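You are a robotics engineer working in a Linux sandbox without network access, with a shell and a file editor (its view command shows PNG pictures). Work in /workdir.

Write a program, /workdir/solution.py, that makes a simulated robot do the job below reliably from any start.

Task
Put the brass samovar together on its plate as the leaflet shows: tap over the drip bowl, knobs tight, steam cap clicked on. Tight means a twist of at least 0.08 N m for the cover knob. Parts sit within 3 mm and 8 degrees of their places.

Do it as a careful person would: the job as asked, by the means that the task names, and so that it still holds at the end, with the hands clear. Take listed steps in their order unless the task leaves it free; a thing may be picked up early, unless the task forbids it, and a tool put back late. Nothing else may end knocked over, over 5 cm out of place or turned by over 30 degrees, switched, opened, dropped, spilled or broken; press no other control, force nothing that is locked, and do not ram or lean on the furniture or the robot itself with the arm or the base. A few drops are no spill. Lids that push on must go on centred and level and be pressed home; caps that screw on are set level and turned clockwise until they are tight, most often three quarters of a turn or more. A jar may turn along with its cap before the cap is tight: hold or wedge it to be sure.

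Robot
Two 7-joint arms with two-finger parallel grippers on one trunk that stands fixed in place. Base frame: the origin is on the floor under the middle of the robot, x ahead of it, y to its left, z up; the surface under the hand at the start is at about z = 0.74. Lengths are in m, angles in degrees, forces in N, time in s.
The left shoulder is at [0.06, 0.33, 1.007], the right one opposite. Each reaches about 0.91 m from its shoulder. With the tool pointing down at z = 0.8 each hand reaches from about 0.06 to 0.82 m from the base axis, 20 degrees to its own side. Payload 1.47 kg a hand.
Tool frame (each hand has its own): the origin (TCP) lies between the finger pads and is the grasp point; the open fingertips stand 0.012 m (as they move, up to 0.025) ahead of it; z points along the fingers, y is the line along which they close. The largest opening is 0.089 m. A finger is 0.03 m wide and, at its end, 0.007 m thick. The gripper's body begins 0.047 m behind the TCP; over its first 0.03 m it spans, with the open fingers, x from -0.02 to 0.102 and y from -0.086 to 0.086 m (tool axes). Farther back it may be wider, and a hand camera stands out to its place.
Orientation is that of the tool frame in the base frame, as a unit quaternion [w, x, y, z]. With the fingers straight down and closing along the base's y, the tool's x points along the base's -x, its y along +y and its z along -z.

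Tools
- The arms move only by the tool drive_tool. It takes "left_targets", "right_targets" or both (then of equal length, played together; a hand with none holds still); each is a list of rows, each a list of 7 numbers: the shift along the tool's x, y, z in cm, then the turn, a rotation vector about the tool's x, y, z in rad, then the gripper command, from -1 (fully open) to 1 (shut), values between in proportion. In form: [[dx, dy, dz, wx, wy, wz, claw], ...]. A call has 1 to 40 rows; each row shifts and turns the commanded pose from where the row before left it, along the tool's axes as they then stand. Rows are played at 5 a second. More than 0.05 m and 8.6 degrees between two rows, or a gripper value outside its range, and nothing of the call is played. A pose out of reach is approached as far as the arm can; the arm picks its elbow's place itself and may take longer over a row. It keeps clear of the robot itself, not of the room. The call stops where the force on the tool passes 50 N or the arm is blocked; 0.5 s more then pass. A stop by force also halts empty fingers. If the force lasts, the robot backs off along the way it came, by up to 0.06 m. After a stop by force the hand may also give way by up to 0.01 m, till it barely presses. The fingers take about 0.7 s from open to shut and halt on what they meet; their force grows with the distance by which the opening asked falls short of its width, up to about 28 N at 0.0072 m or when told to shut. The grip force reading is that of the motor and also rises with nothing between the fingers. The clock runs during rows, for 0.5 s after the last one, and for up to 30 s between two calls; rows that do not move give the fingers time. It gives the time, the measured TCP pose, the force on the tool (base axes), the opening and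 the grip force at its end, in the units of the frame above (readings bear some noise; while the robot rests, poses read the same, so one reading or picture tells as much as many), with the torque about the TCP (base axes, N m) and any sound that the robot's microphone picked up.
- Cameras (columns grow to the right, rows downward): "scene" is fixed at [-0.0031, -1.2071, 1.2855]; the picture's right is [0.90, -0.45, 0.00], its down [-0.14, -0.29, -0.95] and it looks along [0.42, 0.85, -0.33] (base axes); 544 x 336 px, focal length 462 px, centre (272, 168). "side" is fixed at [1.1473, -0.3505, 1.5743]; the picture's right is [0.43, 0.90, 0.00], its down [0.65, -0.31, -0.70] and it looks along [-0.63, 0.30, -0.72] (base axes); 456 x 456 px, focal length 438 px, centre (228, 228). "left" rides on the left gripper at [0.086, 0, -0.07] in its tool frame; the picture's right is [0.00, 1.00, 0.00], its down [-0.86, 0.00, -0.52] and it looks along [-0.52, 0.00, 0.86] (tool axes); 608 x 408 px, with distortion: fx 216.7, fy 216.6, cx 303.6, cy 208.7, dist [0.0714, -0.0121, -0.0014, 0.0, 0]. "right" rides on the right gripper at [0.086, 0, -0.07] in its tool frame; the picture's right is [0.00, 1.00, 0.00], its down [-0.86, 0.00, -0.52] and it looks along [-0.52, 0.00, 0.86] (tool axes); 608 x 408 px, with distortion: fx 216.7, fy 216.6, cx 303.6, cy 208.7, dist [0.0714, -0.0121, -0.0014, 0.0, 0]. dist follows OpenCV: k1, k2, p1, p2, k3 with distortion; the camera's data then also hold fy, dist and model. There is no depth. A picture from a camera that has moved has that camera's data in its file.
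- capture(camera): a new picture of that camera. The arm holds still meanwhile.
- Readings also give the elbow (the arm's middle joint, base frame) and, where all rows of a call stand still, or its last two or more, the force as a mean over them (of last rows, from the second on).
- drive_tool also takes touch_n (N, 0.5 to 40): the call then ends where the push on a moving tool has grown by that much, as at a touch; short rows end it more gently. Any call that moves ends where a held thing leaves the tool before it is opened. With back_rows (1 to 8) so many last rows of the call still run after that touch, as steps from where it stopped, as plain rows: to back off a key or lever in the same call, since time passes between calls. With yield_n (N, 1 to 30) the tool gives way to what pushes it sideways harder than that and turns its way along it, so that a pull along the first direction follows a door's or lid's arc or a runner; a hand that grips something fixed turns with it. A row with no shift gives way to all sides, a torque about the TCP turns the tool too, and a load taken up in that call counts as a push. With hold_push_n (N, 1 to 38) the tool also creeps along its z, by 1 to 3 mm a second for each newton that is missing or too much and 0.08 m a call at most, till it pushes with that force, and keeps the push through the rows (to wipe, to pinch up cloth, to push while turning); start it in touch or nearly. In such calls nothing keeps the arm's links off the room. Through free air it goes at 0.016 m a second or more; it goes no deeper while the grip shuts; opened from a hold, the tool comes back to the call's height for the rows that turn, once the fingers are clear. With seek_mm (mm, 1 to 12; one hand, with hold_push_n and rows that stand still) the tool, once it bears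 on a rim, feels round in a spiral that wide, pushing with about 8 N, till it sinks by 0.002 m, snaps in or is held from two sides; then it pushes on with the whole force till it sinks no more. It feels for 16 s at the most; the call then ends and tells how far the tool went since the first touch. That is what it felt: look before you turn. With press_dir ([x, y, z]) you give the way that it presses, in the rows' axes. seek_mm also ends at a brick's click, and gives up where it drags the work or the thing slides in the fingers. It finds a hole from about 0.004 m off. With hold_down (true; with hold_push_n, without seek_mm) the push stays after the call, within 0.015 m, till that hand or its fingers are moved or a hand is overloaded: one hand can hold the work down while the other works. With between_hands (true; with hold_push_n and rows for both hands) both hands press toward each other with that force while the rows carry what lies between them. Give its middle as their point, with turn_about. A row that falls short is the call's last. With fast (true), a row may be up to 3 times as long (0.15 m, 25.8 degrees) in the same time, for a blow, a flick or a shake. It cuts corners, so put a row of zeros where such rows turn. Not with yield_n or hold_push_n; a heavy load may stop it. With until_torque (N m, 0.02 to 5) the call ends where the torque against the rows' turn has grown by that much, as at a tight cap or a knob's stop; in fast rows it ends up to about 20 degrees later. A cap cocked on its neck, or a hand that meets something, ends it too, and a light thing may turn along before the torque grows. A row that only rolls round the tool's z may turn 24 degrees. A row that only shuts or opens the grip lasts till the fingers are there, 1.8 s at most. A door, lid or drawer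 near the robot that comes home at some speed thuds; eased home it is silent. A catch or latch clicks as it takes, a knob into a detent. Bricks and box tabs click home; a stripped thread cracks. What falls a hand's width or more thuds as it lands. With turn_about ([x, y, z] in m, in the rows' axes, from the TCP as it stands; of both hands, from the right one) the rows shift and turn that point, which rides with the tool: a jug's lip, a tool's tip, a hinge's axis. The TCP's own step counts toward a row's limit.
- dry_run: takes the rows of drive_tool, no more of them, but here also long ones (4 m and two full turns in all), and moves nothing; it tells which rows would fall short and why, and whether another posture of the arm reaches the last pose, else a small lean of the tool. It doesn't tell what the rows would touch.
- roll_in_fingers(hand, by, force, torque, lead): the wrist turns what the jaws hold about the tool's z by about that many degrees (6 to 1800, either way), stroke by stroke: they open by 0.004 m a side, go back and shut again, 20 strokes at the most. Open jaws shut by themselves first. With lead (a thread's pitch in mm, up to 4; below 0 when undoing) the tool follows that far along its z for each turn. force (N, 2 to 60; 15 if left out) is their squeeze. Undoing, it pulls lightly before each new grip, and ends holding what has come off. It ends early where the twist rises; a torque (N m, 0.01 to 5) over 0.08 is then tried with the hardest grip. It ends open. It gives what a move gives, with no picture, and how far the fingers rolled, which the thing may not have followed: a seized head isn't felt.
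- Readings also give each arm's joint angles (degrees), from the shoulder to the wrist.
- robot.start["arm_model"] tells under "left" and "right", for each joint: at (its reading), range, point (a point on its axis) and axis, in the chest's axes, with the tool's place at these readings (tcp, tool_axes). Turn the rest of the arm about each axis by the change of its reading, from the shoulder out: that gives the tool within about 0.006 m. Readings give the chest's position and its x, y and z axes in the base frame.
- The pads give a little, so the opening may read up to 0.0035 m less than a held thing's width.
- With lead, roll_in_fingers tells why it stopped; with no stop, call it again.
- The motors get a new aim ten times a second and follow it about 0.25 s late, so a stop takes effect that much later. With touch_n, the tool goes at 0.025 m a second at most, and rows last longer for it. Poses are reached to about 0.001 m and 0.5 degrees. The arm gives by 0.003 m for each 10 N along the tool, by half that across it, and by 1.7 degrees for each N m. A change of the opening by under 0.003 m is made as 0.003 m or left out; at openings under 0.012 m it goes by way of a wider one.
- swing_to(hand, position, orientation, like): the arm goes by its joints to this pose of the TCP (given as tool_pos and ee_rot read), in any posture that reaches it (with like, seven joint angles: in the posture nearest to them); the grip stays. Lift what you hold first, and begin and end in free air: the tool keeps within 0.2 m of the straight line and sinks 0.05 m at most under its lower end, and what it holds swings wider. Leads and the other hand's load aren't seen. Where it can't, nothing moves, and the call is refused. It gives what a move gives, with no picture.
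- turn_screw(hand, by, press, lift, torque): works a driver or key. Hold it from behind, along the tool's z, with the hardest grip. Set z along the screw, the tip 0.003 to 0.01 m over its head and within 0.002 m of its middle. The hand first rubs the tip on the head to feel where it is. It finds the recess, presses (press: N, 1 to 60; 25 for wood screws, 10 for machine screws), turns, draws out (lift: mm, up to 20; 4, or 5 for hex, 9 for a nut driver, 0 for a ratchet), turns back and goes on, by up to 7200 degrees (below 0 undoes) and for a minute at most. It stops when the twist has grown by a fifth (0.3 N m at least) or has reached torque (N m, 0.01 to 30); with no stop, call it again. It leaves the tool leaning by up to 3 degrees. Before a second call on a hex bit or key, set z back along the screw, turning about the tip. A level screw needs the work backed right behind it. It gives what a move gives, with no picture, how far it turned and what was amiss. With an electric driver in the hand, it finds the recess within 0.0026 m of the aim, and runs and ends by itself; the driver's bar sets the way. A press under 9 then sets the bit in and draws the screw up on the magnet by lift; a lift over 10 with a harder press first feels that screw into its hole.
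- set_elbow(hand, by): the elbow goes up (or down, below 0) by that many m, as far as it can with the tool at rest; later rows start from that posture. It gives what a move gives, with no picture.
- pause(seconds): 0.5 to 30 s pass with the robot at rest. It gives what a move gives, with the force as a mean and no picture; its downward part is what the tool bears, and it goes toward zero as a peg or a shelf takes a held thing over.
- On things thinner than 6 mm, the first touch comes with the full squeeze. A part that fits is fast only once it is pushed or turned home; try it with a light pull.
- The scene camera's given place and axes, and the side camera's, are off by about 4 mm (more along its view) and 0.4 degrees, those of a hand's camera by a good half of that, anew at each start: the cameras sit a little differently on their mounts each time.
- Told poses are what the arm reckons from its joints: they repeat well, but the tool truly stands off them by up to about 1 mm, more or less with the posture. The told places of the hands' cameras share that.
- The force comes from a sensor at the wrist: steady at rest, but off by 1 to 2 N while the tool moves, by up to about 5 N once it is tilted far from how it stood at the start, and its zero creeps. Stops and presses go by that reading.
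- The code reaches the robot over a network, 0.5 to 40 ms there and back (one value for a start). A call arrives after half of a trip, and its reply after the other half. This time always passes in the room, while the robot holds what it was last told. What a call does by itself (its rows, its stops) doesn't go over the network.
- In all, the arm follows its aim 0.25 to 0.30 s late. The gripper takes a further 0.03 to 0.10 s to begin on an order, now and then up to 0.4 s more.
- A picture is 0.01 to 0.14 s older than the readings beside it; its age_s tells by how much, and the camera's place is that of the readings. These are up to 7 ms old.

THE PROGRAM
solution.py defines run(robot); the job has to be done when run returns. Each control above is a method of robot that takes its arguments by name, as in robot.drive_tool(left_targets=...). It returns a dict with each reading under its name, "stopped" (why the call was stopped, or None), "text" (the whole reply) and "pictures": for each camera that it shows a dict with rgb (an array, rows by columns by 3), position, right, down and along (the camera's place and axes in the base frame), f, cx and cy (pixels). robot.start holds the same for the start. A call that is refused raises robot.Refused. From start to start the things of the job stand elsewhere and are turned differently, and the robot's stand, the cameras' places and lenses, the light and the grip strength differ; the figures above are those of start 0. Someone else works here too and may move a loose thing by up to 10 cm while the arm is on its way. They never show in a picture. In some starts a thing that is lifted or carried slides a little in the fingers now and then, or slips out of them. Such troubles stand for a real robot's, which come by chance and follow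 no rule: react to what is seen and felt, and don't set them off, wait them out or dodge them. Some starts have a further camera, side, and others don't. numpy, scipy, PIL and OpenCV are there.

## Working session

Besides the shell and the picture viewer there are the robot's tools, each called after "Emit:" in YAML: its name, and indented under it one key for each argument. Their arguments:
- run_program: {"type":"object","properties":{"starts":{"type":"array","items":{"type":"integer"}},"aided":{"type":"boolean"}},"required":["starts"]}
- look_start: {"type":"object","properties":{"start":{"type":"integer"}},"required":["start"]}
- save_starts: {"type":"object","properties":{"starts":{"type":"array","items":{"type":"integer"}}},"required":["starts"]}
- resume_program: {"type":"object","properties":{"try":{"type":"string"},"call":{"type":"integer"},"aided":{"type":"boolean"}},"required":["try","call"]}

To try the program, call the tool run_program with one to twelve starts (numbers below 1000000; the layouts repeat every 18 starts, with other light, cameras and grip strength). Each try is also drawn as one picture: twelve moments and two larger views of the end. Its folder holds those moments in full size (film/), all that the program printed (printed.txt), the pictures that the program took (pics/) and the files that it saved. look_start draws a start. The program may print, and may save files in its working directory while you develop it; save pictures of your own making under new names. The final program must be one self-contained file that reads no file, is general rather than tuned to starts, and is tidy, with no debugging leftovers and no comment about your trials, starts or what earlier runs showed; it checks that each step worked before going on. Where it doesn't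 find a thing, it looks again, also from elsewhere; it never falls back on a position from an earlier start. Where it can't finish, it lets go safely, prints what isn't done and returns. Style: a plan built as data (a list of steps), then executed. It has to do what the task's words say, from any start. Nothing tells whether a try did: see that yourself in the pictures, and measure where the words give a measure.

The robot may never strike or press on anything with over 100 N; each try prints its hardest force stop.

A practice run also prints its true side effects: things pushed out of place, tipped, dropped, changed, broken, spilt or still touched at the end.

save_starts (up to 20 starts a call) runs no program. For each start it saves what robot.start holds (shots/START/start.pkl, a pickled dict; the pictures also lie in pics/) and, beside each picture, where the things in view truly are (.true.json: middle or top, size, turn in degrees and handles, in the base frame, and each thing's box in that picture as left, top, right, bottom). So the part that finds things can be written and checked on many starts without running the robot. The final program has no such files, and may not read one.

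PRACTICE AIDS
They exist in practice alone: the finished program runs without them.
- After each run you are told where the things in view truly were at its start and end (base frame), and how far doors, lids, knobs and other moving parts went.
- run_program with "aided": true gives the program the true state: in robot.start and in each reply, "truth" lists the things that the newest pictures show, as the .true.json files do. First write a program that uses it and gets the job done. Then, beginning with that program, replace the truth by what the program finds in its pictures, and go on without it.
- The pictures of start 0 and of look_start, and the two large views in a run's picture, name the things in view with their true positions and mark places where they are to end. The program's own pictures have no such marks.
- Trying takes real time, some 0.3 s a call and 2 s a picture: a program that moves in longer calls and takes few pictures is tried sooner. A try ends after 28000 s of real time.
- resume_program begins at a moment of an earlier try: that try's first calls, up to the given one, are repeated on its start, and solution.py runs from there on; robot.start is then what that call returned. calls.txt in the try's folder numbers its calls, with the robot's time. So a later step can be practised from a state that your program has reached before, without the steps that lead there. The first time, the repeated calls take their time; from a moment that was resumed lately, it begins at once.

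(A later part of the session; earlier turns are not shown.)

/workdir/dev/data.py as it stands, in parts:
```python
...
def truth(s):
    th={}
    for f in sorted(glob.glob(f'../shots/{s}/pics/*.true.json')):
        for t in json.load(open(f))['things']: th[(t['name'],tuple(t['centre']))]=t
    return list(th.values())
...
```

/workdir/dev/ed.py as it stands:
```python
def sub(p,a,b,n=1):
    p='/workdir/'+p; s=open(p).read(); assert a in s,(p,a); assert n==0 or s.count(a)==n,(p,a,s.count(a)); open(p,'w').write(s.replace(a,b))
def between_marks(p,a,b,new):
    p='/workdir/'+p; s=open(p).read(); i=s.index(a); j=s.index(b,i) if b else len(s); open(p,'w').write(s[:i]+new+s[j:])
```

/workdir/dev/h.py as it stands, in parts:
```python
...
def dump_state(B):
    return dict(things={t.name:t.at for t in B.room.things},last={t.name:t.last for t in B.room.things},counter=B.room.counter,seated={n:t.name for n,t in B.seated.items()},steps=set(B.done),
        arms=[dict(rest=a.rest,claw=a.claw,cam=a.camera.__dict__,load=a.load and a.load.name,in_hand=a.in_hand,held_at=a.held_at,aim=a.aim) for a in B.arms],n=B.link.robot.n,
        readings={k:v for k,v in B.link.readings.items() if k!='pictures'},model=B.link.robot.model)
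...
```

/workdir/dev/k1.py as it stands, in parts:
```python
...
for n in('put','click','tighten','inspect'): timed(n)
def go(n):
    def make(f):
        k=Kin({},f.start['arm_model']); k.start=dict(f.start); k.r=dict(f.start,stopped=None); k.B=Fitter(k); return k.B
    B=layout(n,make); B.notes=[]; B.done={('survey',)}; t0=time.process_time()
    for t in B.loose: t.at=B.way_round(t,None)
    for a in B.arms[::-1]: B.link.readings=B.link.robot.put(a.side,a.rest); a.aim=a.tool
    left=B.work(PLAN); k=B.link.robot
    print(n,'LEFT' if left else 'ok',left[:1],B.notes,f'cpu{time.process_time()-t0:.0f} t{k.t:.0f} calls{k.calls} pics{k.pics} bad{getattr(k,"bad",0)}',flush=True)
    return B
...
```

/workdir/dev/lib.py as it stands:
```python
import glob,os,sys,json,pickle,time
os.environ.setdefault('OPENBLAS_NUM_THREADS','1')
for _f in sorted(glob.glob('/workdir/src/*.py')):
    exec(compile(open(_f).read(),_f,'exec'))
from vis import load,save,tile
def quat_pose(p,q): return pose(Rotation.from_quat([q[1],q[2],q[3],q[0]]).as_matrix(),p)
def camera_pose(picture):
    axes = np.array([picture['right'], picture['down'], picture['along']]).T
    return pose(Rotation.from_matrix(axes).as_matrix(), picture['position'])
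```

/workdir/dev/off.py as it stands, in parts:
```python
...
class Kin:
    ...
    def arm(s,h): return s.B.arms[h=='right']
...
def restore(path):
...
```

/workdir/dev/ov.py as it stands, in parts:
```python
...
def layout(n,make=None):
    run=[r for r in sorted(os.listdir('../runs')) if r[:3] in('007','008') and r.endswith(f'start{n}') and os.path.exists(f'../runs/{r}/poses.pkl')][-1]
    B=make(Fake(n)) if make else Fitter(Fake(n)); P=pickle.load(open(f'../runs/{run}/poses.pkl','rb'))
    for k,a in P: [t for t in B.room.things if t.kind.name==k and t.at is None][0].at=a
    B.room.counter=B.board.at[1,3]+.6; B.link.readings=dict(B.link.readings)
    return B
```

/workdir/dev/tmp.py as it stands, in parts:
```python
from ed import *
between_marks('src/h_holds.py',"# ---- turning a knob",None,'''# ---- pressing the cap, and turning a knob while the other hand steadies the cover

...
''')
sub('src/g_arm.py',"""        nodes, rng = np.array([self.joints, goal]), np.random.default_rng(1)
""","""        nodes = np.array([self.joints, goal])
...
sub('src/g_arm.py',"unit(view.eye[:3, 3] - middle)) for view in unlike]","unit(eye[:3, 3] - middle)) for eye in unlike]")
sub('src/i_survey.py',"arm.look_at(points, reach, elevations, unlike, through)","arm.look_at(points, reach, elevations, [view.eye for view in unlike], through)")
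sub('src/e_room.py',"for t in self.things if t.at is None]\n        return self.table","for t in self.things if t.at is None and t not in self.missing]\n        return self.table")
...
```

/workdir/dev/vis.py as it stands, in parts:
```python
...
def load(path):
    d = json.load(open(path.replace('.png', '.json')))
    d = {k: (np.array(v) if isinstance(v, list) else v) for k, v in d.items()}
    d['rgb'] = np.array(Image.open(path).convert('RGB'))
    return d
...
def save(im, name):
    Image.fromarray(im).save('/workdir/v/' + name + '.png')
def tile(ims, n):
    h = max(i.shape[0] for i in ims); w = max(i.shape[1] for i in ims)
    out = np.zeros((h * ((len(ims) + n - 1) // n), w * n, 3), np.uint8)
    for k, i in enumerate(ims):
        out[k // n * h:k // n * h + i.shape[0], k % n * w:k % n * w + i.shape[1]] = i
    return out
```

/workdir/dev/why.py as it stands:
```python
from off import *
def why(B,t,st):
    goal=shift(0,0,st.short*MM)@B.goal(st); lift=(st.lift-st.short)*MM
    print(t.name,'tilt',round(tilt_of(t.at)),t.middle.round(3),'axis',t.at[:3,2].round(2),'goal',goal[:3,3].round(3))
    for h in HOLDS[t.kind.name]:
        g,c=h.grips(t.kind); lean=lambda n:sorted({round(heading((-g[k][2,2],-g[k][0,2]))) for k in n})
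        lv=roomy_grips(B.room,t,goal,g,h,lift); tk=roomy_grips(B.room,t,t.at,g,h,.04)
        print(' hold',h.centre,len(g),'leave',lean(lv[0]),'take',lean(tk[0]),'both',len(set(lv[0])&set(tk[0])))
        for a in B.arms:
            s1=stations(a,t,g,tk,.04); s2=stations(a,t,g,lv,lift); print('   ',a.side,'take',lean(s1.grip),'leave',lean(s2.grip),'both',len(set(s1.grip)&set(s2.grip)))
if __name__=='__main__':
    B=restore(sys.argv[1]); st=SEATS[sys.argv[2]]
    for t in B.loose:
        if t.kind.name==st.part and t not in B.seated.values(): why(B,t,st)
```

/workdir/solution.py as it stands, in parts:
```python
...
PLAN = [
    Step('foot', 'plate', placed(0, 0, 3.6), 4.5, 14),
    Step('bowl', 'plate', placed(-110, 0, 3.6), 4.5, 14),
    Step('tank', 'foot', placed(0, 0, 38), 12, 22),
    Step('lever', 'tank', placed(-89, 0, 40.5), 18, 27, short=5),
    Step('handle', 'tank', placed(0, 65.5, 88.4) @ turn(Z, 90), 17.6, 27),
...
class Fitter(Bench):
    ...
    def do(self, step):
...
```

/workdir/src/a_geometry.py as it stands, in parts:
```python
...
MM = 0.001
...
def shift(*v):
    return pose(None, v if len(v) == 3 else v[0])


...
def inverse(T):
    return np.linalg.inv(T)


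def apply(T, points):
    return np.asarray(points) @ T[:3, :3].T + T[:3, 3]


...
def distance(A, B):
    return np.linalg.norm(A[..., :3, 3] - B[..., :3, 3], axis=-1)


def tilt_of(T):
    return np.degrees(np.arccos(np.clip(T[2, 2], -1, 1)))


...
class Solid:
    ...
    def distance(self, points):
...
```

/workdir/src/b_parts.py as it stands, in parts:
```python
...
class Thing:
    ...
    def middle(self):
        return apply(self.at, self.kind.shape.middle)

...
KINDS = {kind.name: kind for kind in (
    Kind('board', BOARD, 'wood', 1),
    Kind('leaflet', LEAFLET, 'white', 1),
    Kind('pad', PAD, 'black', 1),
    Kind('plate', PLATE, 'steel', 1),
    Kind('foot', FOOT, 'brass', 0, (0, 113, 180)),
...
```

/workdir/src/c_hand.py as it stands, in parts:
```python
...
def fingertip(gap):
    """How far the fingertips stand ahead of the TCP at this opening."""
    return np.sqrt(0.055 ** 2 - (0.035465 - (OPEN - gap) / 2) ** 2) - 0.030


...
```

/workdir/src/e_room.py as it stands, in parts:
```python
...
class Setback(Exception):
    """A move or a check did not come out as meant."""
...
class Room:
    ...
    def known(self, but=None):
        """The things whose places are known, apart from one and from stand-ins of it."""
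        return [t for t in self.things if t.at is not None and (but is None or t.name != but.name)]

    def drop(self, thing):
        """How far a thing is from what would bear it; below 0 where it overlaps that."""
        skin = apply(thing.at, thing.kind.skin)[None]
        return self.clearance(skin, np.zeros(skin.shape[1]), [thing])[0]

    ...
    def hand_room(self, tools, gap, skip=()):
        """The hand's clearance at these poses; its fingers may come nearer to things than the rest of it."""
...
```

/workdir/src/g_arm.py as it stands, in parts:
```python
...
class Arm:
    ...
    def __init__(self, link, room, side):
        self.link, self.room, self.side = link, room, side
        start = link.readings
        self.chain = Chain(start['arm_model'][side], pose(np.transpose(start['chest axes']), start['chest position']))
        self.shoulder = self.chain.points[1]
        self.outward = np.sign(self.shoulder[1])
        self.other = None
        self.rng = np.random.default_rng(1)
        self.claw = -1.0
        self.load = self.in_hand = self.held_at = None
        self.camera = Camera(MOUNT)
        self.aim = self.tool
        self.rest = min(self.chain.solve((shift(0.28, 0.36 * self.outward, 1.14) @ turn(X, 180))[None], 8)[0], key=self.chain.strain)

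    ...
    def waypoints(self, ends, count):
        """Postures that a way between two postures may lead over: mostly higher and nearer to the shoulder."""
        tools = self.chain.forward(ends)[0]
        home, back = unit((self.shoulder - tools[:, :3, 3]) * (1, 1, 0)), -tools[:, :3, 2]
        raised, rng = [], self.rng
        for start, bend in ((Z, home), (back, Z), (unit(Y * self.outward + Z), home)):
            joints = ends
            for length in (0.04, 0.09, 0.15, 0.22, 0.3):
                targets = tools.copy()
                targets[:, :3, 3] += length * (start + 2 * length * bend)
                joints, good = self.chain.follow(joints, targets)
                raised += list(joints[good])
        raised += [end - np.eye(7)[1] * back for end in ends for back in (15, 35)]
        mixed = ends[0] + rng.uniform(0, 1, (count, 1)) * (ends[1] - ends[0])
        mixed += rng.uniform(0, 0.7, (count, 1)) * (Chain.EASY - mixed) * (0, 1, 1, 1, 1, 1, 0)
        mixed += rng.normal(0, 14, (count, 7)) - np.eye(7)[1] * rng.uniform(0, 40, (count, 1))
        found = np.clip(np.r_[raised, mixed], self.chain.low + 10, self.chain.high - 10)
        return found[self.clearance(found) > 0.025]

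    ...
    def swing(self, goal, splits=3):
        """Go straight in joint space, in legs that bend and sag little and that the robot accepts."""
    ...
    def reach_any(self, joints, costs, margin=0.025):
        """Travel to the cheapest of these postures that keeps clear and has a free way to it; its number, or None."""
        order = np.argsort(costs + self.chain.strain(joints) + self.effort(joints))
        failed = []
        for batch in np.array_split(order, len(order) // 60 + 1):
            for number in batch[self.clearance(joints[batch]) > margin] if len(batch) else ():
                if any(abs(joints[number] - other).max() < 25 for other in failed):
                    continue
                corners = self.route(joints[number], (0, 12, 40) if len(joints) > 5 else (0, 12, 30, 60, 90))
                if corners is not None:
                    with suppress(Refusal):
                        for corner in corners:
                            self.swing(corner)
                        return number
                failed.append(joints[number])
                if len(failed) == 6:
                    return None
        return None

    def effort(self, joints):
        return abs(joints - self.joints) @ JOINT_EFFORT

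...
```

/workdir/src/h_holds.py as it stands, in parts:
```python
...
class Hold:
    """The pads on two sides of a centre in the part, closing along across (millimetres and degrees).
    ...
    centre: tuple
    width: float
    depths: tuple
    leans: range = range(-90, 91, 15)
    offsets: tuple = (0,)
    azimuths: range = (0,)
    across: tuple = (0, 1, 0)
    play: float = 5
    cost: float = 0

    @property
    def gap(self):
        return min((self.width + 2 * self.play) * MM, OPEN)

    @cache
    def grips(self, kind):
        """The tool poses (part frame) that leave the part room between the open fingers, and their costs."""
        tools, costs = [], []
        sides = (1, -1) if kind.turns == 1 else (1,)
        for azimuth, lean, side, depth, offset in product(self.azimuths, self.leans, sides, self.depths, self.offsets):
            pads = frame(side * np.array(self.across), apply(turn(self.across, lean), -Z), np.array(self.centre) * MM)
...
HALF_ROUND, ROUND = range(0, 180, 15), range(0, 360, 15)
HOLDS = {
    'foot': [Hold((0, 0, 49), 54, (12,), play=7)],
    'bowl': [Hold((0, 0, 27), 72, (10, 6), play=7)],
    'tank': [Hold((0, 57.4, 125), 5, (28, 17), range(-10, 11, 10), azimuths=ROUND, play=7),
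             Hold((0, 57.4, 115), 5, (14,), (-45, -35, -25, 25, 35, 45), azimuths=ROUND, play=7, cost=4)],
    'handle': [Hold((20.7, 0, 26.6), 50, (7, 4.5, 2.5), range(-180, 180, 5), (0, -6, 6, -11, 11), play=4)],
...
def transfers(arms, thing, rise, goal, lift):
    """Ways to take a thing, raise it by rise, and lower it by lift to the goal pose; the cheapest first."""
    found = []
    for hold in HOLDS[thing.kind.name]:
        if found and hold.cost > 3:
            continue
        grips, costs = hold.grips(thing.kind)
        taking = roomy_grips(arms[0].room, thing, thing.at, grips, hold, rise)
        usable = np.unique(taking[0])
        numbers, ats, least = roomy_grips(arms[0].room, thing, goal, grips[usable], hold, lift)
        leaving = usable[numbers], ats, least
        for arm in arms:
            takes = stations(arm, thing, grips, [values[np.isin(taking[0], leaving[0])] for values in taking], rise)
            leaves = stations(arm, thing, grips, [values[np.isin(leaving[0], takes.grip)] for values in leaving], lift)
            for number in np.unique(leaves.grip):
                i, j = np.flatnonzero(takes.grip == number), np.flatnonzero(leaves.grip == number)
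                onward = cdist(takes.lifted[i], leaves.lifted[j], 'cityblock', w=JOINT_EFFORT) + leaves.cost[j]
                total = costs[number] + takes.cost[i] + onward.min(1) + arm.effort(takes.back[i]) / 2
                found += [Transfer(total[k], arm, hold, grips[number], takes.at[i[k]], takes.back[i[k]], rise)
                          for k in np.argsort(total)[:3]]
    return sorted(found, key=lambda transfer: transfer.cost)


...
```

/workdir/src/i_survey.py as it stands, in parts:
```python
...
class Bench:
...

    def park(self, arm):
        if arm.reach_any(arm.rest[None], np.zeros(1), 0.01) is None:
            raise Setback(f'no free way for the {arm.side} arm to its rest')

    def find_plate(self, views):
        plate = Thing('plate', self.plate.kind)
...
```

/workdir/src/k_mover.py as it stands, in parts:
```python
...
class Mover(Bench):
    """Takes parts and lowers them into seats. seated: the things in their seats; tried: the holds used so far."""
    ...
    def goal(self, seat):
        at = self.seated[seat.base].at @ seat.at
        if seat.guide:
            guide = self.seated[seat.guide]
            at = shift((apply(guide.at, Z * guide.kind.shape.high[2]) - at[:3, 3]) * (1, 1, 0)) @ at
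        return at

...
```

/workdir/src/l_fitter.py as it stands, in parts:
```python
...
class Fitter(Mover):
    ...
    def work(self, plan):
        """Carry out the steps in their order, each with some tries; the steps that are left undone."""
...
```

```bash
cd /workdir/dev; python3 - <<'E'
from ed import *
sub('src/g_arm.py',"""        self.aim = self.tool
        self.rest""","""        self.aim, self.trail = self.tool, []
        self.rest""")
sub('src/g_arm.py',"""        found = np.clip(np.r_[raised, mixed], self.chain.low + 10, self.chain.high - 10)""",
"""        found = np.clip(np.r_[raised + self.trail[-6:] * (count < 20), mixed], self.chain.low + 10, self.chain.high - 10)""")
sub('src/g_arm.py',"""                        for corner in corners:
                            self.swing(corner)""","""                        for corner in corners:
                            self.trail.append(self.joints)
                            self.swing(corner)""")
sub('src/g_arm.py',"""        failed = []
        for batch""","""        failed = []
        for batch""")
sub('src/i_survey.py',"""    def park(self, arm):
        if arm.reach_any(arm.rest[None], np.zeros(1), 0.01) is None:
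            raise Setback(f'no free way for the {arm.side} arm to its rest')
""","""    def park(self, arm):
        \"\"\"Bring an arm to its rest; the other one goes first if it is in the way and has nothing to do.\"\"\"
        if not arm.retire() and not (arm.other.claw < 1 and arm.other.retire() and arm.retire()):
            raise Setback(f'no free way for the {arm.side} arm to its rest')
""")
sub('src/g_arm.py',"""    def effort(self, joints):""","""    def retire(self):
        return abs(self.joints - self.rest).max() < 2 or self.reach_any(self.rest[None], np.zeros(1), 0.01) is not None

    def effort(self, joints):""")
E
(python3 k1.py 0,1,2,3,4,5,6,7,8 > /tmp/a.txt 2>&1 &  python3 k1.py 9,10,11,12,13,14,15,16,17 > /tmp/b.txt 2>&1; wait); cut -c1-330 /tmp/a.txt /tmp/b.txt
```

```text
put right handle: no way to take the handle 2
put right handle: no way to take the handle 2
put right handle: no way to take the handle 2
put right handle: no way to take the handle 2
put right handle: no way to take the handle 2
put right handle: no way to take the handle 2
0 LEFT [('put', 'right handle')] [] cpu28 t176 calls113 pics46 bad0
put left handle: no way to take the handle 2
put left handle: no way to take the handle 2
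put left handle: no way to take the handle 2
put left handle: no way to take the handle 2
put left handle: no way to take the handle 2
put left handle: no way to take the handle 2
1 LEFT [('put', 'left handle')] [] cpu37 t151 calls99 pics42 bad0
put tank: no way to take the tank 1
put tank: no way to take the tank 1
put tank: no way to take the tank 1
put tank: no way to take the tank 1
put tank: no way to take the tank 1
put tank: no way to take the tank 1
2 LEFT [('put', 'tank')] [] cpu17 t126 calls67 pics30 bad0
put fire tube: no way to take the tube 1
put fire tube: no way to take the tube 1
put fire tube: no way to take the tube 1
put fire tube: no way to take the tube 1
put fire tube: no way to take the tube 1
put fire tube: no way to take the tube 1
3 LEFT [('put', 'fire tube')] [] cpu30 t211 calls135 pics53 bad0
put right handle: no way to take the handle 2
put right handle: no way to take the handle 2
put right handle: no way to take the handle 2
put right handle: no way to take the handle 2
put right handle: no way to take the handle 2
put right handle: no way to take the handle 2
4 LEFT [('put', 'right handle')] ['LAY:tank 1(0->0)'] cpu25 t216 calls130 pics50 bad0
5 ok [] ['LAY:tube 1(90->90)', 'LAY:cap 1(90->90)', 'r315/0', 'l315/0'] cpu43 t488 calls323 pics105 bad0
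put left handle: no free way to bring the handle 1
put right handle: no way to take the handle 2
put right handle: no way to take the handle 2
put right handle: no way to take the handle 2
put right handle: no way to take the handle 2
put right handle: no way to take the handle 2
put right handle: no way to take the handle 2
6 LEFT [('put', 'right handle')] [] cpu36 t209 calls140 pics53 bad0
put right handle: no way to take the handle 2
put right handle: no way to take the handle 2
put right handle: no way to take the handle 2
put right handle: no way to take the handle 2
put right handle: no way to take the handle 2
put right handle: no way to take the handle 2
7 LEFT [('put', 'right handle')] [] cpu23 t188 calls120 pics48 bad0
8 ok [] ['LAY:tube 1(90->90)', 'l60/15', 'l300/0'] cpu36 t440 calls299 pics101 bad1
put right handle: no way to take the handle 2
put right handle: no way to take the handle 2
put right handle: no way to take the handle 2
put right handle: no way to take the handle 2
put right handle: no way to take the handle 2
put right handle: no way to take the handle 2
9 LEFT [('put', 'right handle')] [] cpu21 t172 calls116 pics48 bad0
10 ok [] ['LAY:lever 1(0->0)', 'LAY:handle 2(158->105)', 'LAY:cap 1(90->90)', 'r60/15', 'l315/0'] cpu56 t483 calls328 pics108 bad0
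put right handle: no way to take the handle 2
put right handle: no way to take the handle 2
put right handle: no way to take the handle 2
put right handle: no way to take the handle 2
put right handle: no way to take the handle 2
put right handle: no way to take the handle 2
11 LEFT [('put', 'right handle')] ['LAY:handle 1(43->43)'] cpu21 t197 calls133 pics51 bad0
put tap lever: no way to take the lever 1
put tap lever: no way to take the lever 1
put tap lever: no way to take the lever 1
put tap lever: no way to take the lever 1
put tap lever: no way to take the lever 1
put tap lever: no way to take the lever 1
12 LEFT [('put', 'tap lever')] [] cpu15 t148 calls88 pics36 bad0
put tank: no way to take the tank 1
put tank: no way to take the tank 1
put tank: no way to take the tank 1
put tank: no way to take the tank 1
put tank: no way to take the tank 1
put tank: no way to take the tank 1
13 LEFT [('put', 'tank')] [] cpu30 t107 calls65 pics28 bad0
14 ok [] ['LAY:handle 1(159->45)', 'LAY:cap 1(90->90)', 'l315/0', 'l315/0'] cpu63 t483 calls320 pics102 bad0
put right handle: no way to take the handle 2
put right handle: no way to take the handle 2
put right handle: no way to take the handle 2
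put right handle: no way to take the handle 2
put right handle: no way to take the handle 2
put right handle: no way to take the handle 2
15 LEFT [('put', 'right handle')] [] cpu19 t195 calls123 pics47 bad0
16 ok [] ['LAY:handle 1(43->43)', 'r315/0', 'l300/0'] cpu51 t459 calls299 pics102 bad1
put left handle: no way to take the handle 2
put left handle: no way to take the handle 2
put left handle: no way to take the handle 2
put left handle: no way to take the handle 2
put left handle: no way to take the handle 2
put left handle: no way to take the handle 2
17 LEFT [('put', 'left handle')] [] cpu28 t156 calls100 pics42 bad0
```

```bash
cd /workdir/dev; python3 - <<'E'
from ed import *
sub('dev/k1.py',"def go(n):","""_plan=Mover.plan
class Stop(Exception): pass
def plan(s,thing,seat):
    try: return _plan(s,thing,seat)
    except Setback as e:
        os.makedirs('../runs/kin',exist_ok=True); pickle.dump(dump_state(s),open(f'../runs/kin/{s.number}.pkl','wb')); raise Stop(f'{e} tilt {tilt_of(thing.at):.0f} at {thing.middle.round(3)}')
Mover.plan=plan
def go(n):""")
sub('dev/k1.py',"    left=B.work(PLAN); k=B.link.robot","""    B.number=n; k=B.link.robot
    try: left=B.work(PLAN)
    except Stop as e: left=[str(e)]""")
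E
(python3 k1.py 0,1,2,3,4,6,7 > /tmp/a.txt 2>&1 &  python3 k1.py 9,11,12,13,15,17 > /tmp/b.txt 2>&1; wait); cut -c1-330 /tmp/a.txt /tmp/b.txt; for n in 0 1 7; do python3 why.py kin/$n.pkl 'right handle'; done
```

```text
0 LEFT ['no way to take the handle 2 tilt 43 at [0.512 0.355 0.756]'] [] cpu19 t109 calls78 pics29 bad0
1 LEFT ['no way to take the handle 2 tilt 158 at [ 0.478 -0.427  0.754]'] [] cpu17 t92 calls69 pics25 bad0
2 LEFT ['no way to take the tank 1 tilt 44 at [0.863 0.148 0.791]'] [] cpu6 t43 calls32 pics13 bad0
3 LEFT ['no way to take the tube 1 tilt 89 at [0.509 0.673 0.755]'] [] cpu14 t139 calls100 pics36 bad0
4 LEFT ['no way to take the handle 2 tilt 65 at [0.629 0.368 0.751]'] ['LAY:tank 1(0->0)'] cpu12 t136 calls95 pics33 bad0
put left handle: no free way to bring the handle 1
6 LEFT ['no way to take the handle 2 tilt 44 at [0.386 0.514 0.756]'] [] cpu17 t142 calls105 pics36 bad0
7 LEFT ['no way to take the handle 2 tilt 44 at [0.495 0.351 0.757]'] [] cpu11 t121 calls85 pics31 bad0
9 LEFT ['no way to take the handle 2 tilt 59 at [ 0.586 -0.309  0.755]'] [] cpu13 t115 calls86 pics31 bad0
11 LEFT ['no way to take the handle 2 tilt 58 at [0.467 0.418 0.755]'] ['LAY:handle 1(43->43)'] cpu15 t134 calls98 pics34 bad0
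12 LEFT ['no way to take the lever 1 tilt 95 at [0.527 0.399 0.762]'] [] cpu7 t73 calls53 pics19 bad0
13 LEFT ['no way to take the tank 1 tilt 44 at [0.751 0.081 0.791]'] [] cpu16 t35 calls30 pics11 bad0
15 LEFT ['no way to take the handle 2 tilt 64 at [0.573 0.524 0.75 ]'] [] cpu8 t124 calls88 pics30 bad0
17 LEFT ['no way to take the handle 2 tilt 160 at [ 0.665 -0.492  0.753]'] [] cpu9 t96 calls70 pics25 bad0
handle 2 tilt 43 [0.512 0.355 0.756] axis [-0.31 -0.6   0.73] goal [0.475 0.014 0.882]
 hold (20.7, 0, 26.6) 2160 leave [-60, -55, -50, -45, -40, -35, -30, -25, -20, -15, -10, -5, 0, 5, 10, 15, 20, 25, 30, 35, 40, 45, 50, 55, 60, 65, 70, 75, 80, 85, 90, 95, 100, 105, 110, 115] take [] both 0
    left take [] leave [-30, -25, -20, -15, -10, -5, 0, 5, 10, 15, 20, 25, 30, 35, 55] both 0
    right take [] leave [-60, -55, -50, -45, -40, -35, -30, -25, -20, -15, -10, -5, 0, 5, 10, 15, 20, 25, 30, 35, 40, 45, 50, 55, 60, 65, 70, 75, 80, 85, 90] both 0
handle 1 tilt 44 [0.475 0.438 0.756] axis [-0.69 -0.09  0.72] goal [0.523 0.064 0.882]
 hold (20.7, 0, 26.6) 2160 leave [-60, -55, -50, -45, -40, -35, -30, -25, -20, -15, -10, -5, 0, 5, 10, 15, 20, 25, 30, 35, 40, 45, 50, 55, 60, 65, 70, 75, 80, 85, 90, 95, 100, 105, 110, 115] take [-105, -100, -95, -90, -85, -80, -75, -65, -60, -55, -50, -45, -40, -35, -30, -25, -20, -15, -10, -5, 0, 5, 10] both 40
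    left take [-80, -75, -65, -60, -55, -50, -45, -40, -35] leave [-30, -25, -20, -15, -10, -5, 0, 5, 10, 15, 20, 25, 30] both 0
    right take [] leave [-40, -35, -30, -25, -20, -15, -10, -5, 0, 5, 10, 15, 20, 25, 30, 35, 40, 45, 50, 55, 60, 65, 70, 75, 80, 85, 90, 95, 100, 105] both 0
handle 2 tilt 158 [ 0.478 -0.427  0.754] axis [ 0.3  -0.22 -0.93] goal [0.523 0.064 0.882]
 hold (20.7, 0, 26.6) 2160 leave [-60, -55, -50, -45, -40, -35, -30, -25, -20, -15, -10, -5, 0, 5, 10, 15, 20, 25, 30, 35, 40, 45, 50, 55, 60, 65, 70, 75, 80, 85, 90, 95, 100, 105, 110, 115] take [] both 0
    left take [] leave [-30, -25, -20, -15, -10, -5, 0, 5, 10, 15, 20, 25, 30] both 0
    right take [] leave [-40, -35, -30, -25, -20, -15, -10, -5, 0, 5, 10, 15, 20, 25, 30, 35, 40, 45, 50, 55, 60, 65, 70, 75, 80, 85, 90, 95, 100, 105] both 0
handle 2 tilt 44 [0.495 0.351 0.757] axis [0.68 0.17 0.72] goal [ 0.625 -0.023  0.882]
 hold (20.7, 0, 26.6) 2160 leave [-60, -55, -50, -45, -40, -35, -30, -25, -20, -15, -10, -5, 0, 5, 10, 15, 20, 25, 30, 35, 40, 45, 50, 55, 60, 65, 70, 75, 80, 85, 90, 95, 100, 105, 110, 115, 120] take [] both 0
    left take [] leave [-60, -55, -50, -45, -40, -35, -30, -25, -20, -15, -10, -5, 0, 5] both 0
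    right take [] leave [-60, -55, -50, -45, -40, -35, -30, -25, -20, -15, -10, -5, 0, 5] both 0
```

```bash
cd /workdir/dev; python3 - <<'E'
from ed import *
from ov import *
for n in (0,1,2,7,12,15):
    B=layout(n); print(n,{t.name:round(B.room.drop(t)*1000,1) for t in B.loose if abs(B.room.drop(t))>.0008})
sub('dev/ov.py',"""B.link.readings=dict(B.link.readings)
    return B""","""B.link.readings=dict(B.link.readings)
    for t in B.loose:
        for _ in range(3): t.at=shift(-Z*B.room.drop(t))@t.at
    return B""")
E
(python3 k1.py 0,1,2,3,4,6,7 > /tmp/a.txt 2>&1 &  python3 k1.py 9,11,12,13,15,17 > /tmp/b.txt 2>&1; wait); cut -c1-330 /tmp/a.txt /tmp/b.txt
```

```text
0 {}
1 {}
2 {}
7 {}
12 {'tube 1': np.float64(-2.2)}
15 {'handle 2': np.float64(0.9)}
0 LEFT ['no way to take the handle 2 tilt 43 at [0.512 0.355 0.756]'] [] cpu15 t109 calls78 pics29 bad0
1 LEFT ['no way to take the handle 2 tilt 158 at [ 0.478 -0.427  0.754]'] [] cpu15 t92 calls69 pics25 bad0
2 LEFT ['no way to take the tank 1 tilt 44 at [0.863 0.148 0.791]'] [] cpu5 t43 calls32 pics13 bad0
put fire tube: no free way to bring the tube 1
3 ok [] ['LAY:tube 1(89->90)', 'l300/0', 'l315/0'] cpu42 t480 calls306 pics103 bad0
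4 LEFT ['no way to take the handle 2 tilt 65 at [0.629 0.368 0.755]'] ['LAY:tank 1(0->0)'] cpu13 t137 calls96 pics33 bad0
put left handle: no free way to bring the handle 1
6 LEFT ['no way to take the handle 2 tilt 44 at [0.386 0.514 0.757]'] [] cpu16 t142 calls105 pics36 bad0
7 LEFT ['no way to take the handle 2 tilt 44 at [0.495 0.351 0.757]'] [] cpu11 t121 calls85 pics31 bad0
9 LEFT ['no way to take the handle 2 tilt 59 at [ 0.586 -0.309  0.755]'] [] cpu8 t114 calls84 pics31 bad0
11 LEFT ['no way to take the handle 2 tilt 58 at [0.467 0.418 0.756]'] ['LAY:handle 1(43->43)'] cpu14 t134 calls98 pics34 bad0
12 LEFT ['no way to take the lever 1 tilt 95 at [0.527 0.399 0.764]'] [] cpu7 t73 calls53 pics19 bad0
13 LEFT ['no way to take the tank 1 tilt 44 at [0.751 0.081 0.791]'] [] cpu15 t35 calls30 pics11 bad0
15 LEFT ['no way to take the handle 2 tilt 64 at [0.573 0.524 0.749]'] [] cpu8 t124 calls88 pics30 bad0
17 LEFT ['no way to take the handle 2 tilt 160 at [ 0.665 -0.492  0.753]'] [] cpu9 t96 calls70 pics25 bad0
```

```bash
cd /workdir/dev; cat > w2.py <<'E'
from off import *
def offenders(B,t):
    print(t.name,round(tilt_of(t.at)),t.middle.round(3),'near',[(o.name,round(1000*o.kind.shape.distance(apply(inverse(o.at)@t.at,t.kind.skin)).min())) for o in B.room.known(t) if o.kind.shape.distance(apply(inverse(o.at)@t.at,t.kind.skin)).min()<.04])
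    for h in HOLDS[t.kind.name]:
        g,c=h.grips(t.kind); T=t.at@g
        r=np.array([B.room.hand_room(shift(Z*z)@T@shift(0,0,-b),gap,[t]) for gap,b,z in [(h.width*MM,0,0),(h.width*MM,0,.02),(h.gap,0,0),(h.gap,.012,0),(h.gap,.03,0),(h.gap,.05,0)]])
        for k in np.argsort(-r.min(0))[:3]: print('  ',(r[:,k]*1000).round(1),'lean',round(180-tilt_of(T[k])),'tip z',apply(T[k],Z*fingertip(h.width*MM)).round(4))
if __name__=='__main__':
  for a in sys.argv[1:]:
    n,name=a.split(':'); B=restore(f'kin/{n}.pkl'); print(n,end=' '); offenders(B,[t for t in B.loose if t.name==name.replace('_',' ')][0])
E
python3 w2.py 0:handle_2 1:handle_2 4:handle_2 6:handle_2 7:handle_2 9:handle_2 11:handle_2 15:handle_2 17:handle_2 12:lever_1; grep -n "handle" ../src_bak1/*.py | head
```

```text
0 handle 2 43 [0.512 0.355 0.756] near [('board', 0)]
   [ 0.8  6.6 -0.5  2.3 13.3 13.3] lean 8 tip z [0.5015 0.3348 0.7535]
   [ 0.8  6.6 -0.5  2.3 13.3 13.3] lean 8 tip z [0.5015 0.3348 0.7535]
   [-0.5  4.5 -1.2  1.7  3.1  5.2] lean 63 tip z [0.5096 0.3507 0.7661]
1 handle 2 158 [ 0.478 -0.427  0.754] near [('board', 1), ('knob 1', 30), ('knob 2', 36)]
   [-3.1 11.5 -3.4  4.8 13.3 13.3] lean 28 tip z [ 0.4814 -0.4297  0.7479]
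   [-3.1 11.5 -3.4  4.8 13.3 13.3] lean 28 tip z [ 0.4814 -0.4297  0.7479]
   [-3.1 12.1 -3.5  5.3 13.3 13.3] lean 23 tip z [ 0.4814 -0.4297  0.7473]
4 handle 2 65 [0.629 0.368 0.755] near [('board', -1), ('tube 1', 36)]
   [0.1 1.3 0.7 2.3 3.6 0.9] lean 25 tip z [0.63   0.3739 0.7527]
   [-0.2  1.1  0.8  1.8  3.4  5. ] lean 20 tip z [0.6312 0.3794 0.7501]
   [-0.1  0.1 -0.2  1.2  3.1  2.4] lean 25 tip z [0.6291 0.3694 0.7548]
6 handle 2 44 [0.386 0.514 0.757] near [('board', 0), ('tube 1', 15)]
   [2.3 4.2 2.3 3.5 5.5 8.6] lean 61 tip z [0.4054 0.5092 0.7667]
   [1.  1.1 1.  1.5 2.1 3.2] lean 6 tip z [0.3877 0.5134 0.7546]
   [1.  1.1 1.  1.5 2.1 3.2] lean 6 tip z [0.3877 0.5134 0.7546]
7 handle 2 44 [0.495 0.351 0.757] near [('board', 0)]
   [-2.7  3.3 -3.8 -0.5  3.9  7.8] lean 16 tip z [0.498  0.3521 0.7531]
   [-2.7  5.  -3.8 -0.5 13.3 13.3] lean 16 tip z [0.498  0.3521 0.7531]
   [-2.7  3.  -3.8 -1.   3.4  6.5] lean 11 tip z [0.4976 0.352  0.754 ]
9 handle 2 59 [ 0.586 -0.309  0.755] near [('board', 1)]
   [ 0.7 13.3  0.7 11.9 13.3 13.3] lean 20 tip z [ 0.572  -0.3283  0.752 ]
   [ 0.7 13.3  0.7 11.9 13.3 13.3] lean 20 tip z [ 0.572  -0.3283  0.752 ]
   [ 0.7 12.5  0.6 10.3 13.3 13.3] lean 20 tip z [ 0.5815 -0.314   0.7515]
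11 handle 2 58 [0.467 0.418 0.756] near [('board', 0), ('tube 1', 38)]
   [ 0.3  9.7 -0.  10.3 11.2  9.1] lean 23 tip z [0.4691 0.4184 0.7526]
   [ 0.3  9.7 -0.  10.3 10.7  8.5] lean 23 tip z [0.4691 0.4184 0.7526]
   [ 0.2  8.8 -0.   9.5  9.7  7.5] lean 23 tip z [0.4731 0.4214 0.7526]
15 handle 2 64 [0.573 0.524 0.749] near [('board', 0)]
   [1.3 7.7 0.5 6.8 8.2 8.8] lean 4 tip z [0.5678 0.5464 0.7434]
   [1.3 3.3 0.5 3.1 2.7 2.3] lean 4 tip z [0.5678 0.5464 0.7434]
   [1.4 6.2 0.4 6.3 6.4 6.6] lean 1 tip z [0.5678 0.5466 0.7444]
17 handle 2 160 [ 0.665 -0.492  0.753] near [('board', 8), ('cap 1', 4)]
   [-4.7 -3.9 -5.1 -5.   8.6 11.6] lean 55 tip z [ 0.6621 -0.4922  0.7543]
   [-5.3 -3.9 -5.3 -5.3  2.7  5.4] lean 65 tip z [ 0.6625 -0.4921  0.7548]
   [-5.1 -4.2 -5.3 -5.   2.4  4. ] lean 60 tip z [ 0.6424 -0.4952  0.7529]
12 lever 1 95 [0.527 0.399 0.764] near [('board', 6), ('tube 1', -1), ('handle 2', 28)]
   [-10.1  -8.2 -11.  -10.9 -10.6 -10.4] lean 88 tip z [0.5153 0.4069 0.763 ]
   [-10.1  -8.2 -11.  -10.9 -10.6 -10.4] lean 88 tip z [0.5144 0.4051 0.7629]
   [-10.2  -8.2 -11.1 -10.9 -10.7 -10.4] lean 88 tip z [0.5131 0.4024 0.7628]
   [-2.1 -2.  -2.   0.3  6.5 12.7] lean 50 tip z [0.5219 0.4015 0.7615]
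   [-2.2 -2.1 -2.1 -1.9  6.8 12.9] lean 50 tip z [0.5264 0.3991 0.7675]
   [-2.1 -2.2 -2.1 -0.5  8.7 10.9] lean 65 tip z [0.5269 0.3988 0.7685]
../src_bak1/b_parts.py:144:    Kind('handle', HANDLE, 'black', 1, (0, 22, 43, 63, 90, 120, 145, 160, 200, 270, 325)),
../src_bak1/h_holds.py:41:    'handle': [Hold((20.7, 0, 26.6), 50, (7, 4.5, 2.5), range(-180, 180, 5), (0, -6, 6, -11, 11), play=4)],
../src_bak1/i_survey.py:4:LOOSE = ('tank', 'pot', 'tube', 'cover', 'foot', 'bowl', 'crown', 'lid', 'handle', 'handle', 'lever', 'knob', 'knob', 'cap')
../src_bak1/j_plan.py:22:    Step('handle', 'tank', placed(0, 65.5, 88.4) @ turn(Z, 90), 17.6, 27),
../src_bak1/j_plan.py:23:    Step('handle', 'tank', placed(0, -65.5, 88.4) @ turn(Z, -90), 17.6, 27),
```

```bash
cd /workdir/dev; cat > w3.py <<'E'
from off import *
def top(B,t,n=300,r=.06):
    im=np.full((n,n,3),255,np.uint8); c=t.middle
    j,i=np.meshgrid(np.arange(n)-n/2,np.arange(n)-n/2); P=np.stack([c[0]-i*2*r/n,c[1]-j*2*r/n,0*i],-1)
    for z in np.arange(.741,.80,.0015):
        P[...,2]=z
        for o in B.room.known():
            if np.linalg.norm(o.middle-c)>o.kind.shape.radius+r*1.5: continue
            m=o.kind.shape.distance(apply(inverse(o.at),P),False)<0
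            col=np.array((255,60,60) if o is t else (230,190,120) if o is B.board else (90,140,255)); im[m]=col*(1-(z-.74)*10)
    return im
ims=[]
for a in sys.argv[1:]:
    n,name=a.split(':'); B=restore(f'kin/{n}.pkl'); im=top(B,[t for t in B.loose if t.name==name.replace('_',' ')][0]); cv2.putText(im,a,(3,14),0,.5,(0,0,0),1); ims.append(im)
save(tile(ims,5),'a')
E
python3 w3.py 0:handle_2 1:handle_2 4:handle_2 6:handle_2 7:handle_2 9:handle_2 11:handle_2 15:handle_2 17:handle_2 12:lever_1
```

```text
(no output)
```

View /workdir/v/a.png

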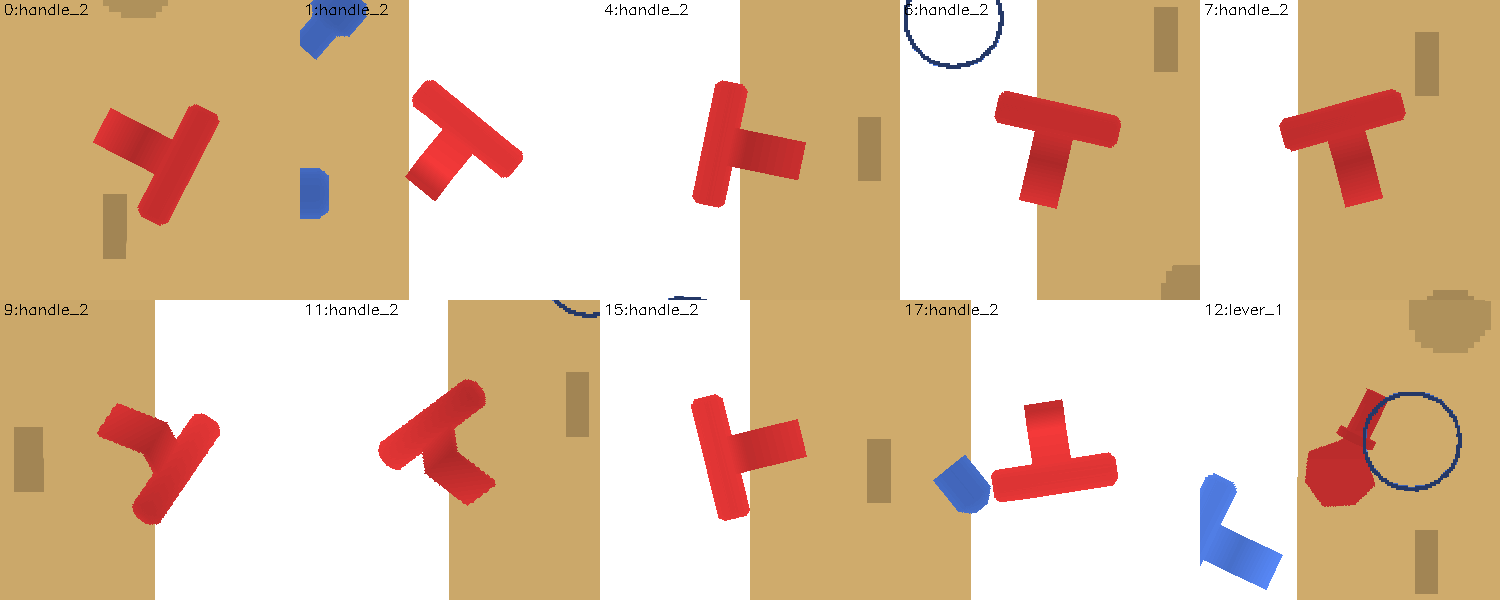

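```bash
cd /workdir/dev; python3 - <<'E'
from ed import *
sub('src/h_holds.py',"""range(-180, 180, 5), (0, -6, 6, -11, 11), play=4)],""","""range(-180, 180, 5), (0, -6, 6, -11, 11), play=4),
               Hold((0, 0, 15), 15.4, (6, 2), range(-180, 180, 10), (0, -5, 5, -10, 10), play=3.5, cost=4)],""")
E
python3 w2.py 0:handle_2 1:handle_2 4:handle_2 6:handle_2 7:handle_2 9:handle_2 11:handle_2 15:handle_2 17:handle_2 | awk 'NR%7==1||NR%7==5'; python3 why.py kin/2.pkl tank;  python3 why.py kin/13.pkl tank; python3 - <<'E'
from lib import *
from PIL import Image
ims=[]
for n in (2,13):
    for f in sorted(glob.glob(f'../shots/{n}/pics/*.png')):
        if 'side' in f or 'scene' in f:
            T=[t for t in json.load(open(f[:-4]+'.true.json'))['things'] if t['name']=='samovar tank']
            if not T: continue
            b=T[0]['box']; print(T[0]); c=((b[0]+b[2])//2,(b[1]+b[3])//2)
            ims.append(np.array(Image.open(f).convert('RGB').crop((c[0]-60,c[1]-60,c[0]+60,c[1]+60)).resize((360,360),Image.BICUBIC)))
save(tile(ims,4),'a')
E
```

```text
0 handle 2 43 [0.512 0.355 0.756] near [('board', 0)]
   [ 3.2 13.3  3.1  7.8 13.3 13.3] lean 17 tip z [0.5209 0.3727 0.7582]
1 handle 2 158 [ 0.478 -0.427  0.754] near [('board', 1), ('knob 1', 30), ('knob 2', 36)]
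   [-2.  13.3 -2.5  9.3 13.3 13.3] lean 9 tip z [ 0.4602 -0.4126  0.7499]
4 handle 2 65 [0.629 0.368 0.755] near [('board', -1), ('tube 1', 36)]
   [ 8.3 10.7  8.3 11.  13.3 13.3] lean 45 tip z [0.6291 0.3695 0.7719]
6 handle 2 44 [0.386 0.514 0.757] near [('board', 0), ('tube 1', 15)]
   [ 8.6 10.3  8.6 10.6 13.3 13.3] lean 26 tip z [0.3853 0.5138 0.7669]
7 handle 2 44 [0.495 0.351 0.757] near [('board', 0)]
   [ 9.9 13.3  9.9 13.3 13.3 13.3] lean 16 tip z [0.4953 0.3512 0.7654]
9 handle 2 59 [ 0.586 -0.309  0.755] near [('board', 1)]
   [ 5.5 13.3  5.1 13.3 13.3 13.3] lean 26 tip z [ 0.5996 -0.2959  0.7649]
11 handle 2 58 [0.467 0.418 0.756] near [('board', 0), ('tube 1', 38)]
   [ 7.2 13.3  7.1 13.3 13.3 12.1] lean 24 tip z [0.4662 0.422  0.7633]
15 handle 2 64 [0.573 0.524 0.749] near [('board', 0)]
   [ 6.3 11.8  6.4 11.9 12.6 13.3] lean 4 tip z [0.5776 0.5071 0.7587]
17 handle 2 160 [ 0.665 -0.492  0.753] near [('board', 8), ('cap 1', 4)]
   [ 8.2 13.3  8.1 12.3 13.3 13.3] lean 1 tip z [ 0.6819 -0.4891  0.7484]
tank 1 tilt 44 [0.863 0.148 0.791] axis [ 0.68 -0.16  0.72] goal [ 0.68  -0.071  0.793]
 hold (0, 57.4, 125) 236 leave [-10, -9, -7, -5, -3, 0, 3, 5, 7, 9, 10] take [-10, -9, -7, -5, -3, 0, 3, 5, 7, 9, 10] both 236
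    left take [] leave [0, 3, 5, 7, 9, 10] both 0
    right take [] leave [-10, -9, -7, -5, -3, 0, 3, 5, 7, 9, 10] both 0
 hold (0, 57.4, 115) 144 leave [-31, -26, -22, -19, -18, -13, -10, -7, 0, 7, 10, 13, 18, 19, 22, 26, 31] take [-31, -26, -22, -19, -18, -13, -10, -7, 0, 7, 10, 13, 18, 19, 22, 26, 31] both 135
    left take [] leave [0, 7, 10, 13, 18, 19, 22, 26, 31] both 0
    right take [] leave [-31, -26, -22, -19, -18, -13, -10, -7, 0, 7, 10, 13, 18, 19, 22, 26, 31] both 0
tank 1 tilt 44 [0.751 0.081 0.791] axis [ 0.67 -0.17  0.72] goal [ 0.573 -0.078  0.793]
 hold (0, 57.4, 125) 236 leave [-10, -9, -7, -5, -3, 0, 3, 5, 7, 9, 10] take [-10, -9, -7, -5, -3, 0, 3, 5, 7, 9, 10] both 236
    left take [] leave [-10, -9, -7, -5, -3, 0, 3, 5, 7, 9, 10] both 0
    right take [] leave [-10, -9, -7, -5, -3, 0, 3, 5, 7, 9, 10] both 0
 hold (0, 57.4, 115) 144 leave [-31, -26, -22, -19, -18, -13, -10, -7, 0, 7, 10, 13, 18, 19, 22, 26, 31] take [-31, -26, -22, -19, -18, -13, -10, -7, 0, 7, 10, 13, 18, 19, 22, 26, 31] both 117
    left take [] leave [-31, -26, -22, -19, -18, -13, -10, -7, 0, 7, 10, 13, 18, 19, 22, 26, 31] both 0
    right take [] leave [-31, -26, -22, -19, -18, -13, -10, -7, 0, 7, 10, 13, 18, 19, 22, 26, 31] both 0
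{'name': 'samovar tank', 'centre': [0.863, 0.149, 0.791], 'size': [0.142, 0.176, 0.125], 'yaw': 18.0, 'tilt': 43, 'foot_top_z': [0.676, 0.905], 'box': [279, 91, 319, 141]}
{'name': 'samovar tank', 'centre': [0.863, 0.149, 0.791], 'size': [0.142, 0.176, 0.125], 'yaw': 18.0, 'tilt': 43, 'foot_top_z': [0.676, 0.905], 'box': [336, 173, 403, 230]}
{'name': 'samovar tank', 'centre': [0.753, 0.082, 0.791], 'size': [0.142, 0.176, 0.125], 'yaw': 16.0, 'tilt': 43, 'foot_top_z': [0.676, 0.905], 'box': [254, 95, 297, 149]}
{'name': 'samovar tank', 'centre': [0.753, 0.082, 0.791], 'size': [0.142, 0.176, 0.125], 'yaw': 16.0, 'tilt': 43, 'foot_top_z': [0.676, 0.905], 'box': [143, 310, 221, 383]}
```

View /workdir/v/a.png

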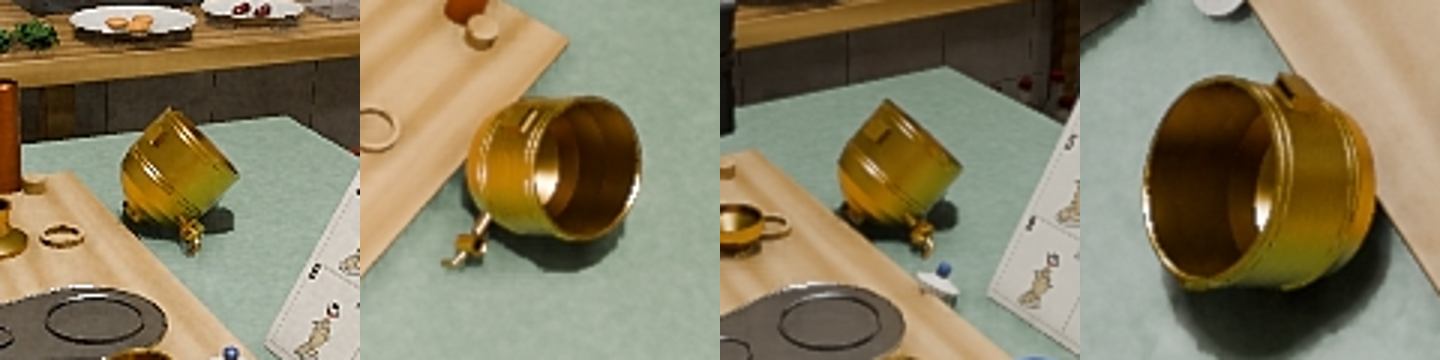

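```bash
cd /workdir/dev; python3 - <<'E'
from ed import *
sub('src/h_holds.py',"""play=3.5, cost=4)],
    'lever'""","""play=3.5, cost=4),
               Hold((0, 0, 5), 15.4, (6, 3), range(120, 241, 10), (0, -6, 6, -11, 11), play=3.5, cost=4)],
    'lever'""")
sub('src/h_holds.py',"""azimuths=ROUND, play=7, cost=4)],""","""azimuths=ROUND, play=7, cost=4),
             Hold((0, 66, 95.7), 23, (5,), (-90,), azimuths=(0, 180), across=(1, 0, 0), play=3.5, cost=4, frail=True)],""")
sub('src/h_holds.py',"""    cost: float = 0

    @property
    def gap""","""    cost: float = 0
    frail: bool = False

    @property
    def gap""")
sub('src/h_holds.py',"""azimuths: turns of all this about the part's z.\"\"\"""","""azimuths: turns of all this about the part's z.
    A frail hold bears the part only while it stays tilted as it lies.\"\"\"""")
sub('src/h_holds.py',"""        if found and hold.cost > 3:
            continue""","""        if found and hold.cost > 3 or hold.frail and not 0.9 > thing.at[2, 2] < 0.99 < thing.at[2, :3] @ goal[2, :3]:
            continue""")
sub('src/h_holds.py',"""        if found and hold.cost > 3 or hold.frail and not 0.9 > thing.at[2, 2] < 0.99 < thing.at[2, :3] @ goal[2, :3]:
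            continue""","""        if found and hold.cost > 3 or hold.frail and (tilt_of(thing.at) < 25 or thing.at[2, :3] @ goal[2, :3] < 0.99):
            continue""")
from ov import *
print([t for t in truth(12) if 'lever' in t['name'] or 'tube' in t['name']])
for sgn in (1,-1):
    h=Hold((0, 66, 95.7), 23, (5,), (sgn*90,), azimuths=(0, 180), across=(1, 0, 0), play=3.5); print(sgn,len(h.grips(KINDS['tank'])[0]))
E
python3 why.py kin/2.pkl tank | tail -3; ls ../runs | tr '\n' ' '
```

```text
[{'name': 'tap lever', 'centre': [0.429, 0.389, 0.777], 'size': [0.03, 0.016, 0.05], 'yaw': 160.0, 'tilt': 0, 'foot_top_z': [0.752, 0.802], 'box': [329, 107, 337, 123]}, {'name': 'fire tube', 'centre': [0.53, 0.375, 0.822], 'size': [0.04, 0.04, 0.14], 'yaw': 139.0, 'tilt': 0, 'foot_top_z': [0.752, 0.892], 'box': [349, 102, 379, 151]}]
1 0
-1 4
 hold (0, 66, 95.7) 4 leave [-63, 0] take [0] both 1
    left take [0] leave [] both 0
    right take [] leave [0] both 0
002_start2 003_start0 004_start0 004_start14 005_start0 006_start0 007_start0 007_start1 007_start12 007_start13 007_start14 007_start17 007_start2 007_start3 007_start5 008_start10 008_start11 008_start15 008_start16 008_start3 008_start4 008_start6 008_start7 008_start8 008_start9 009_start8 010_start8 011_start8 012_start8 013_start8 014_start8 015_start8 016_start8 017_start8 018_start8 019_start8 020_start8 021_start8 022_start8 kin 
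```

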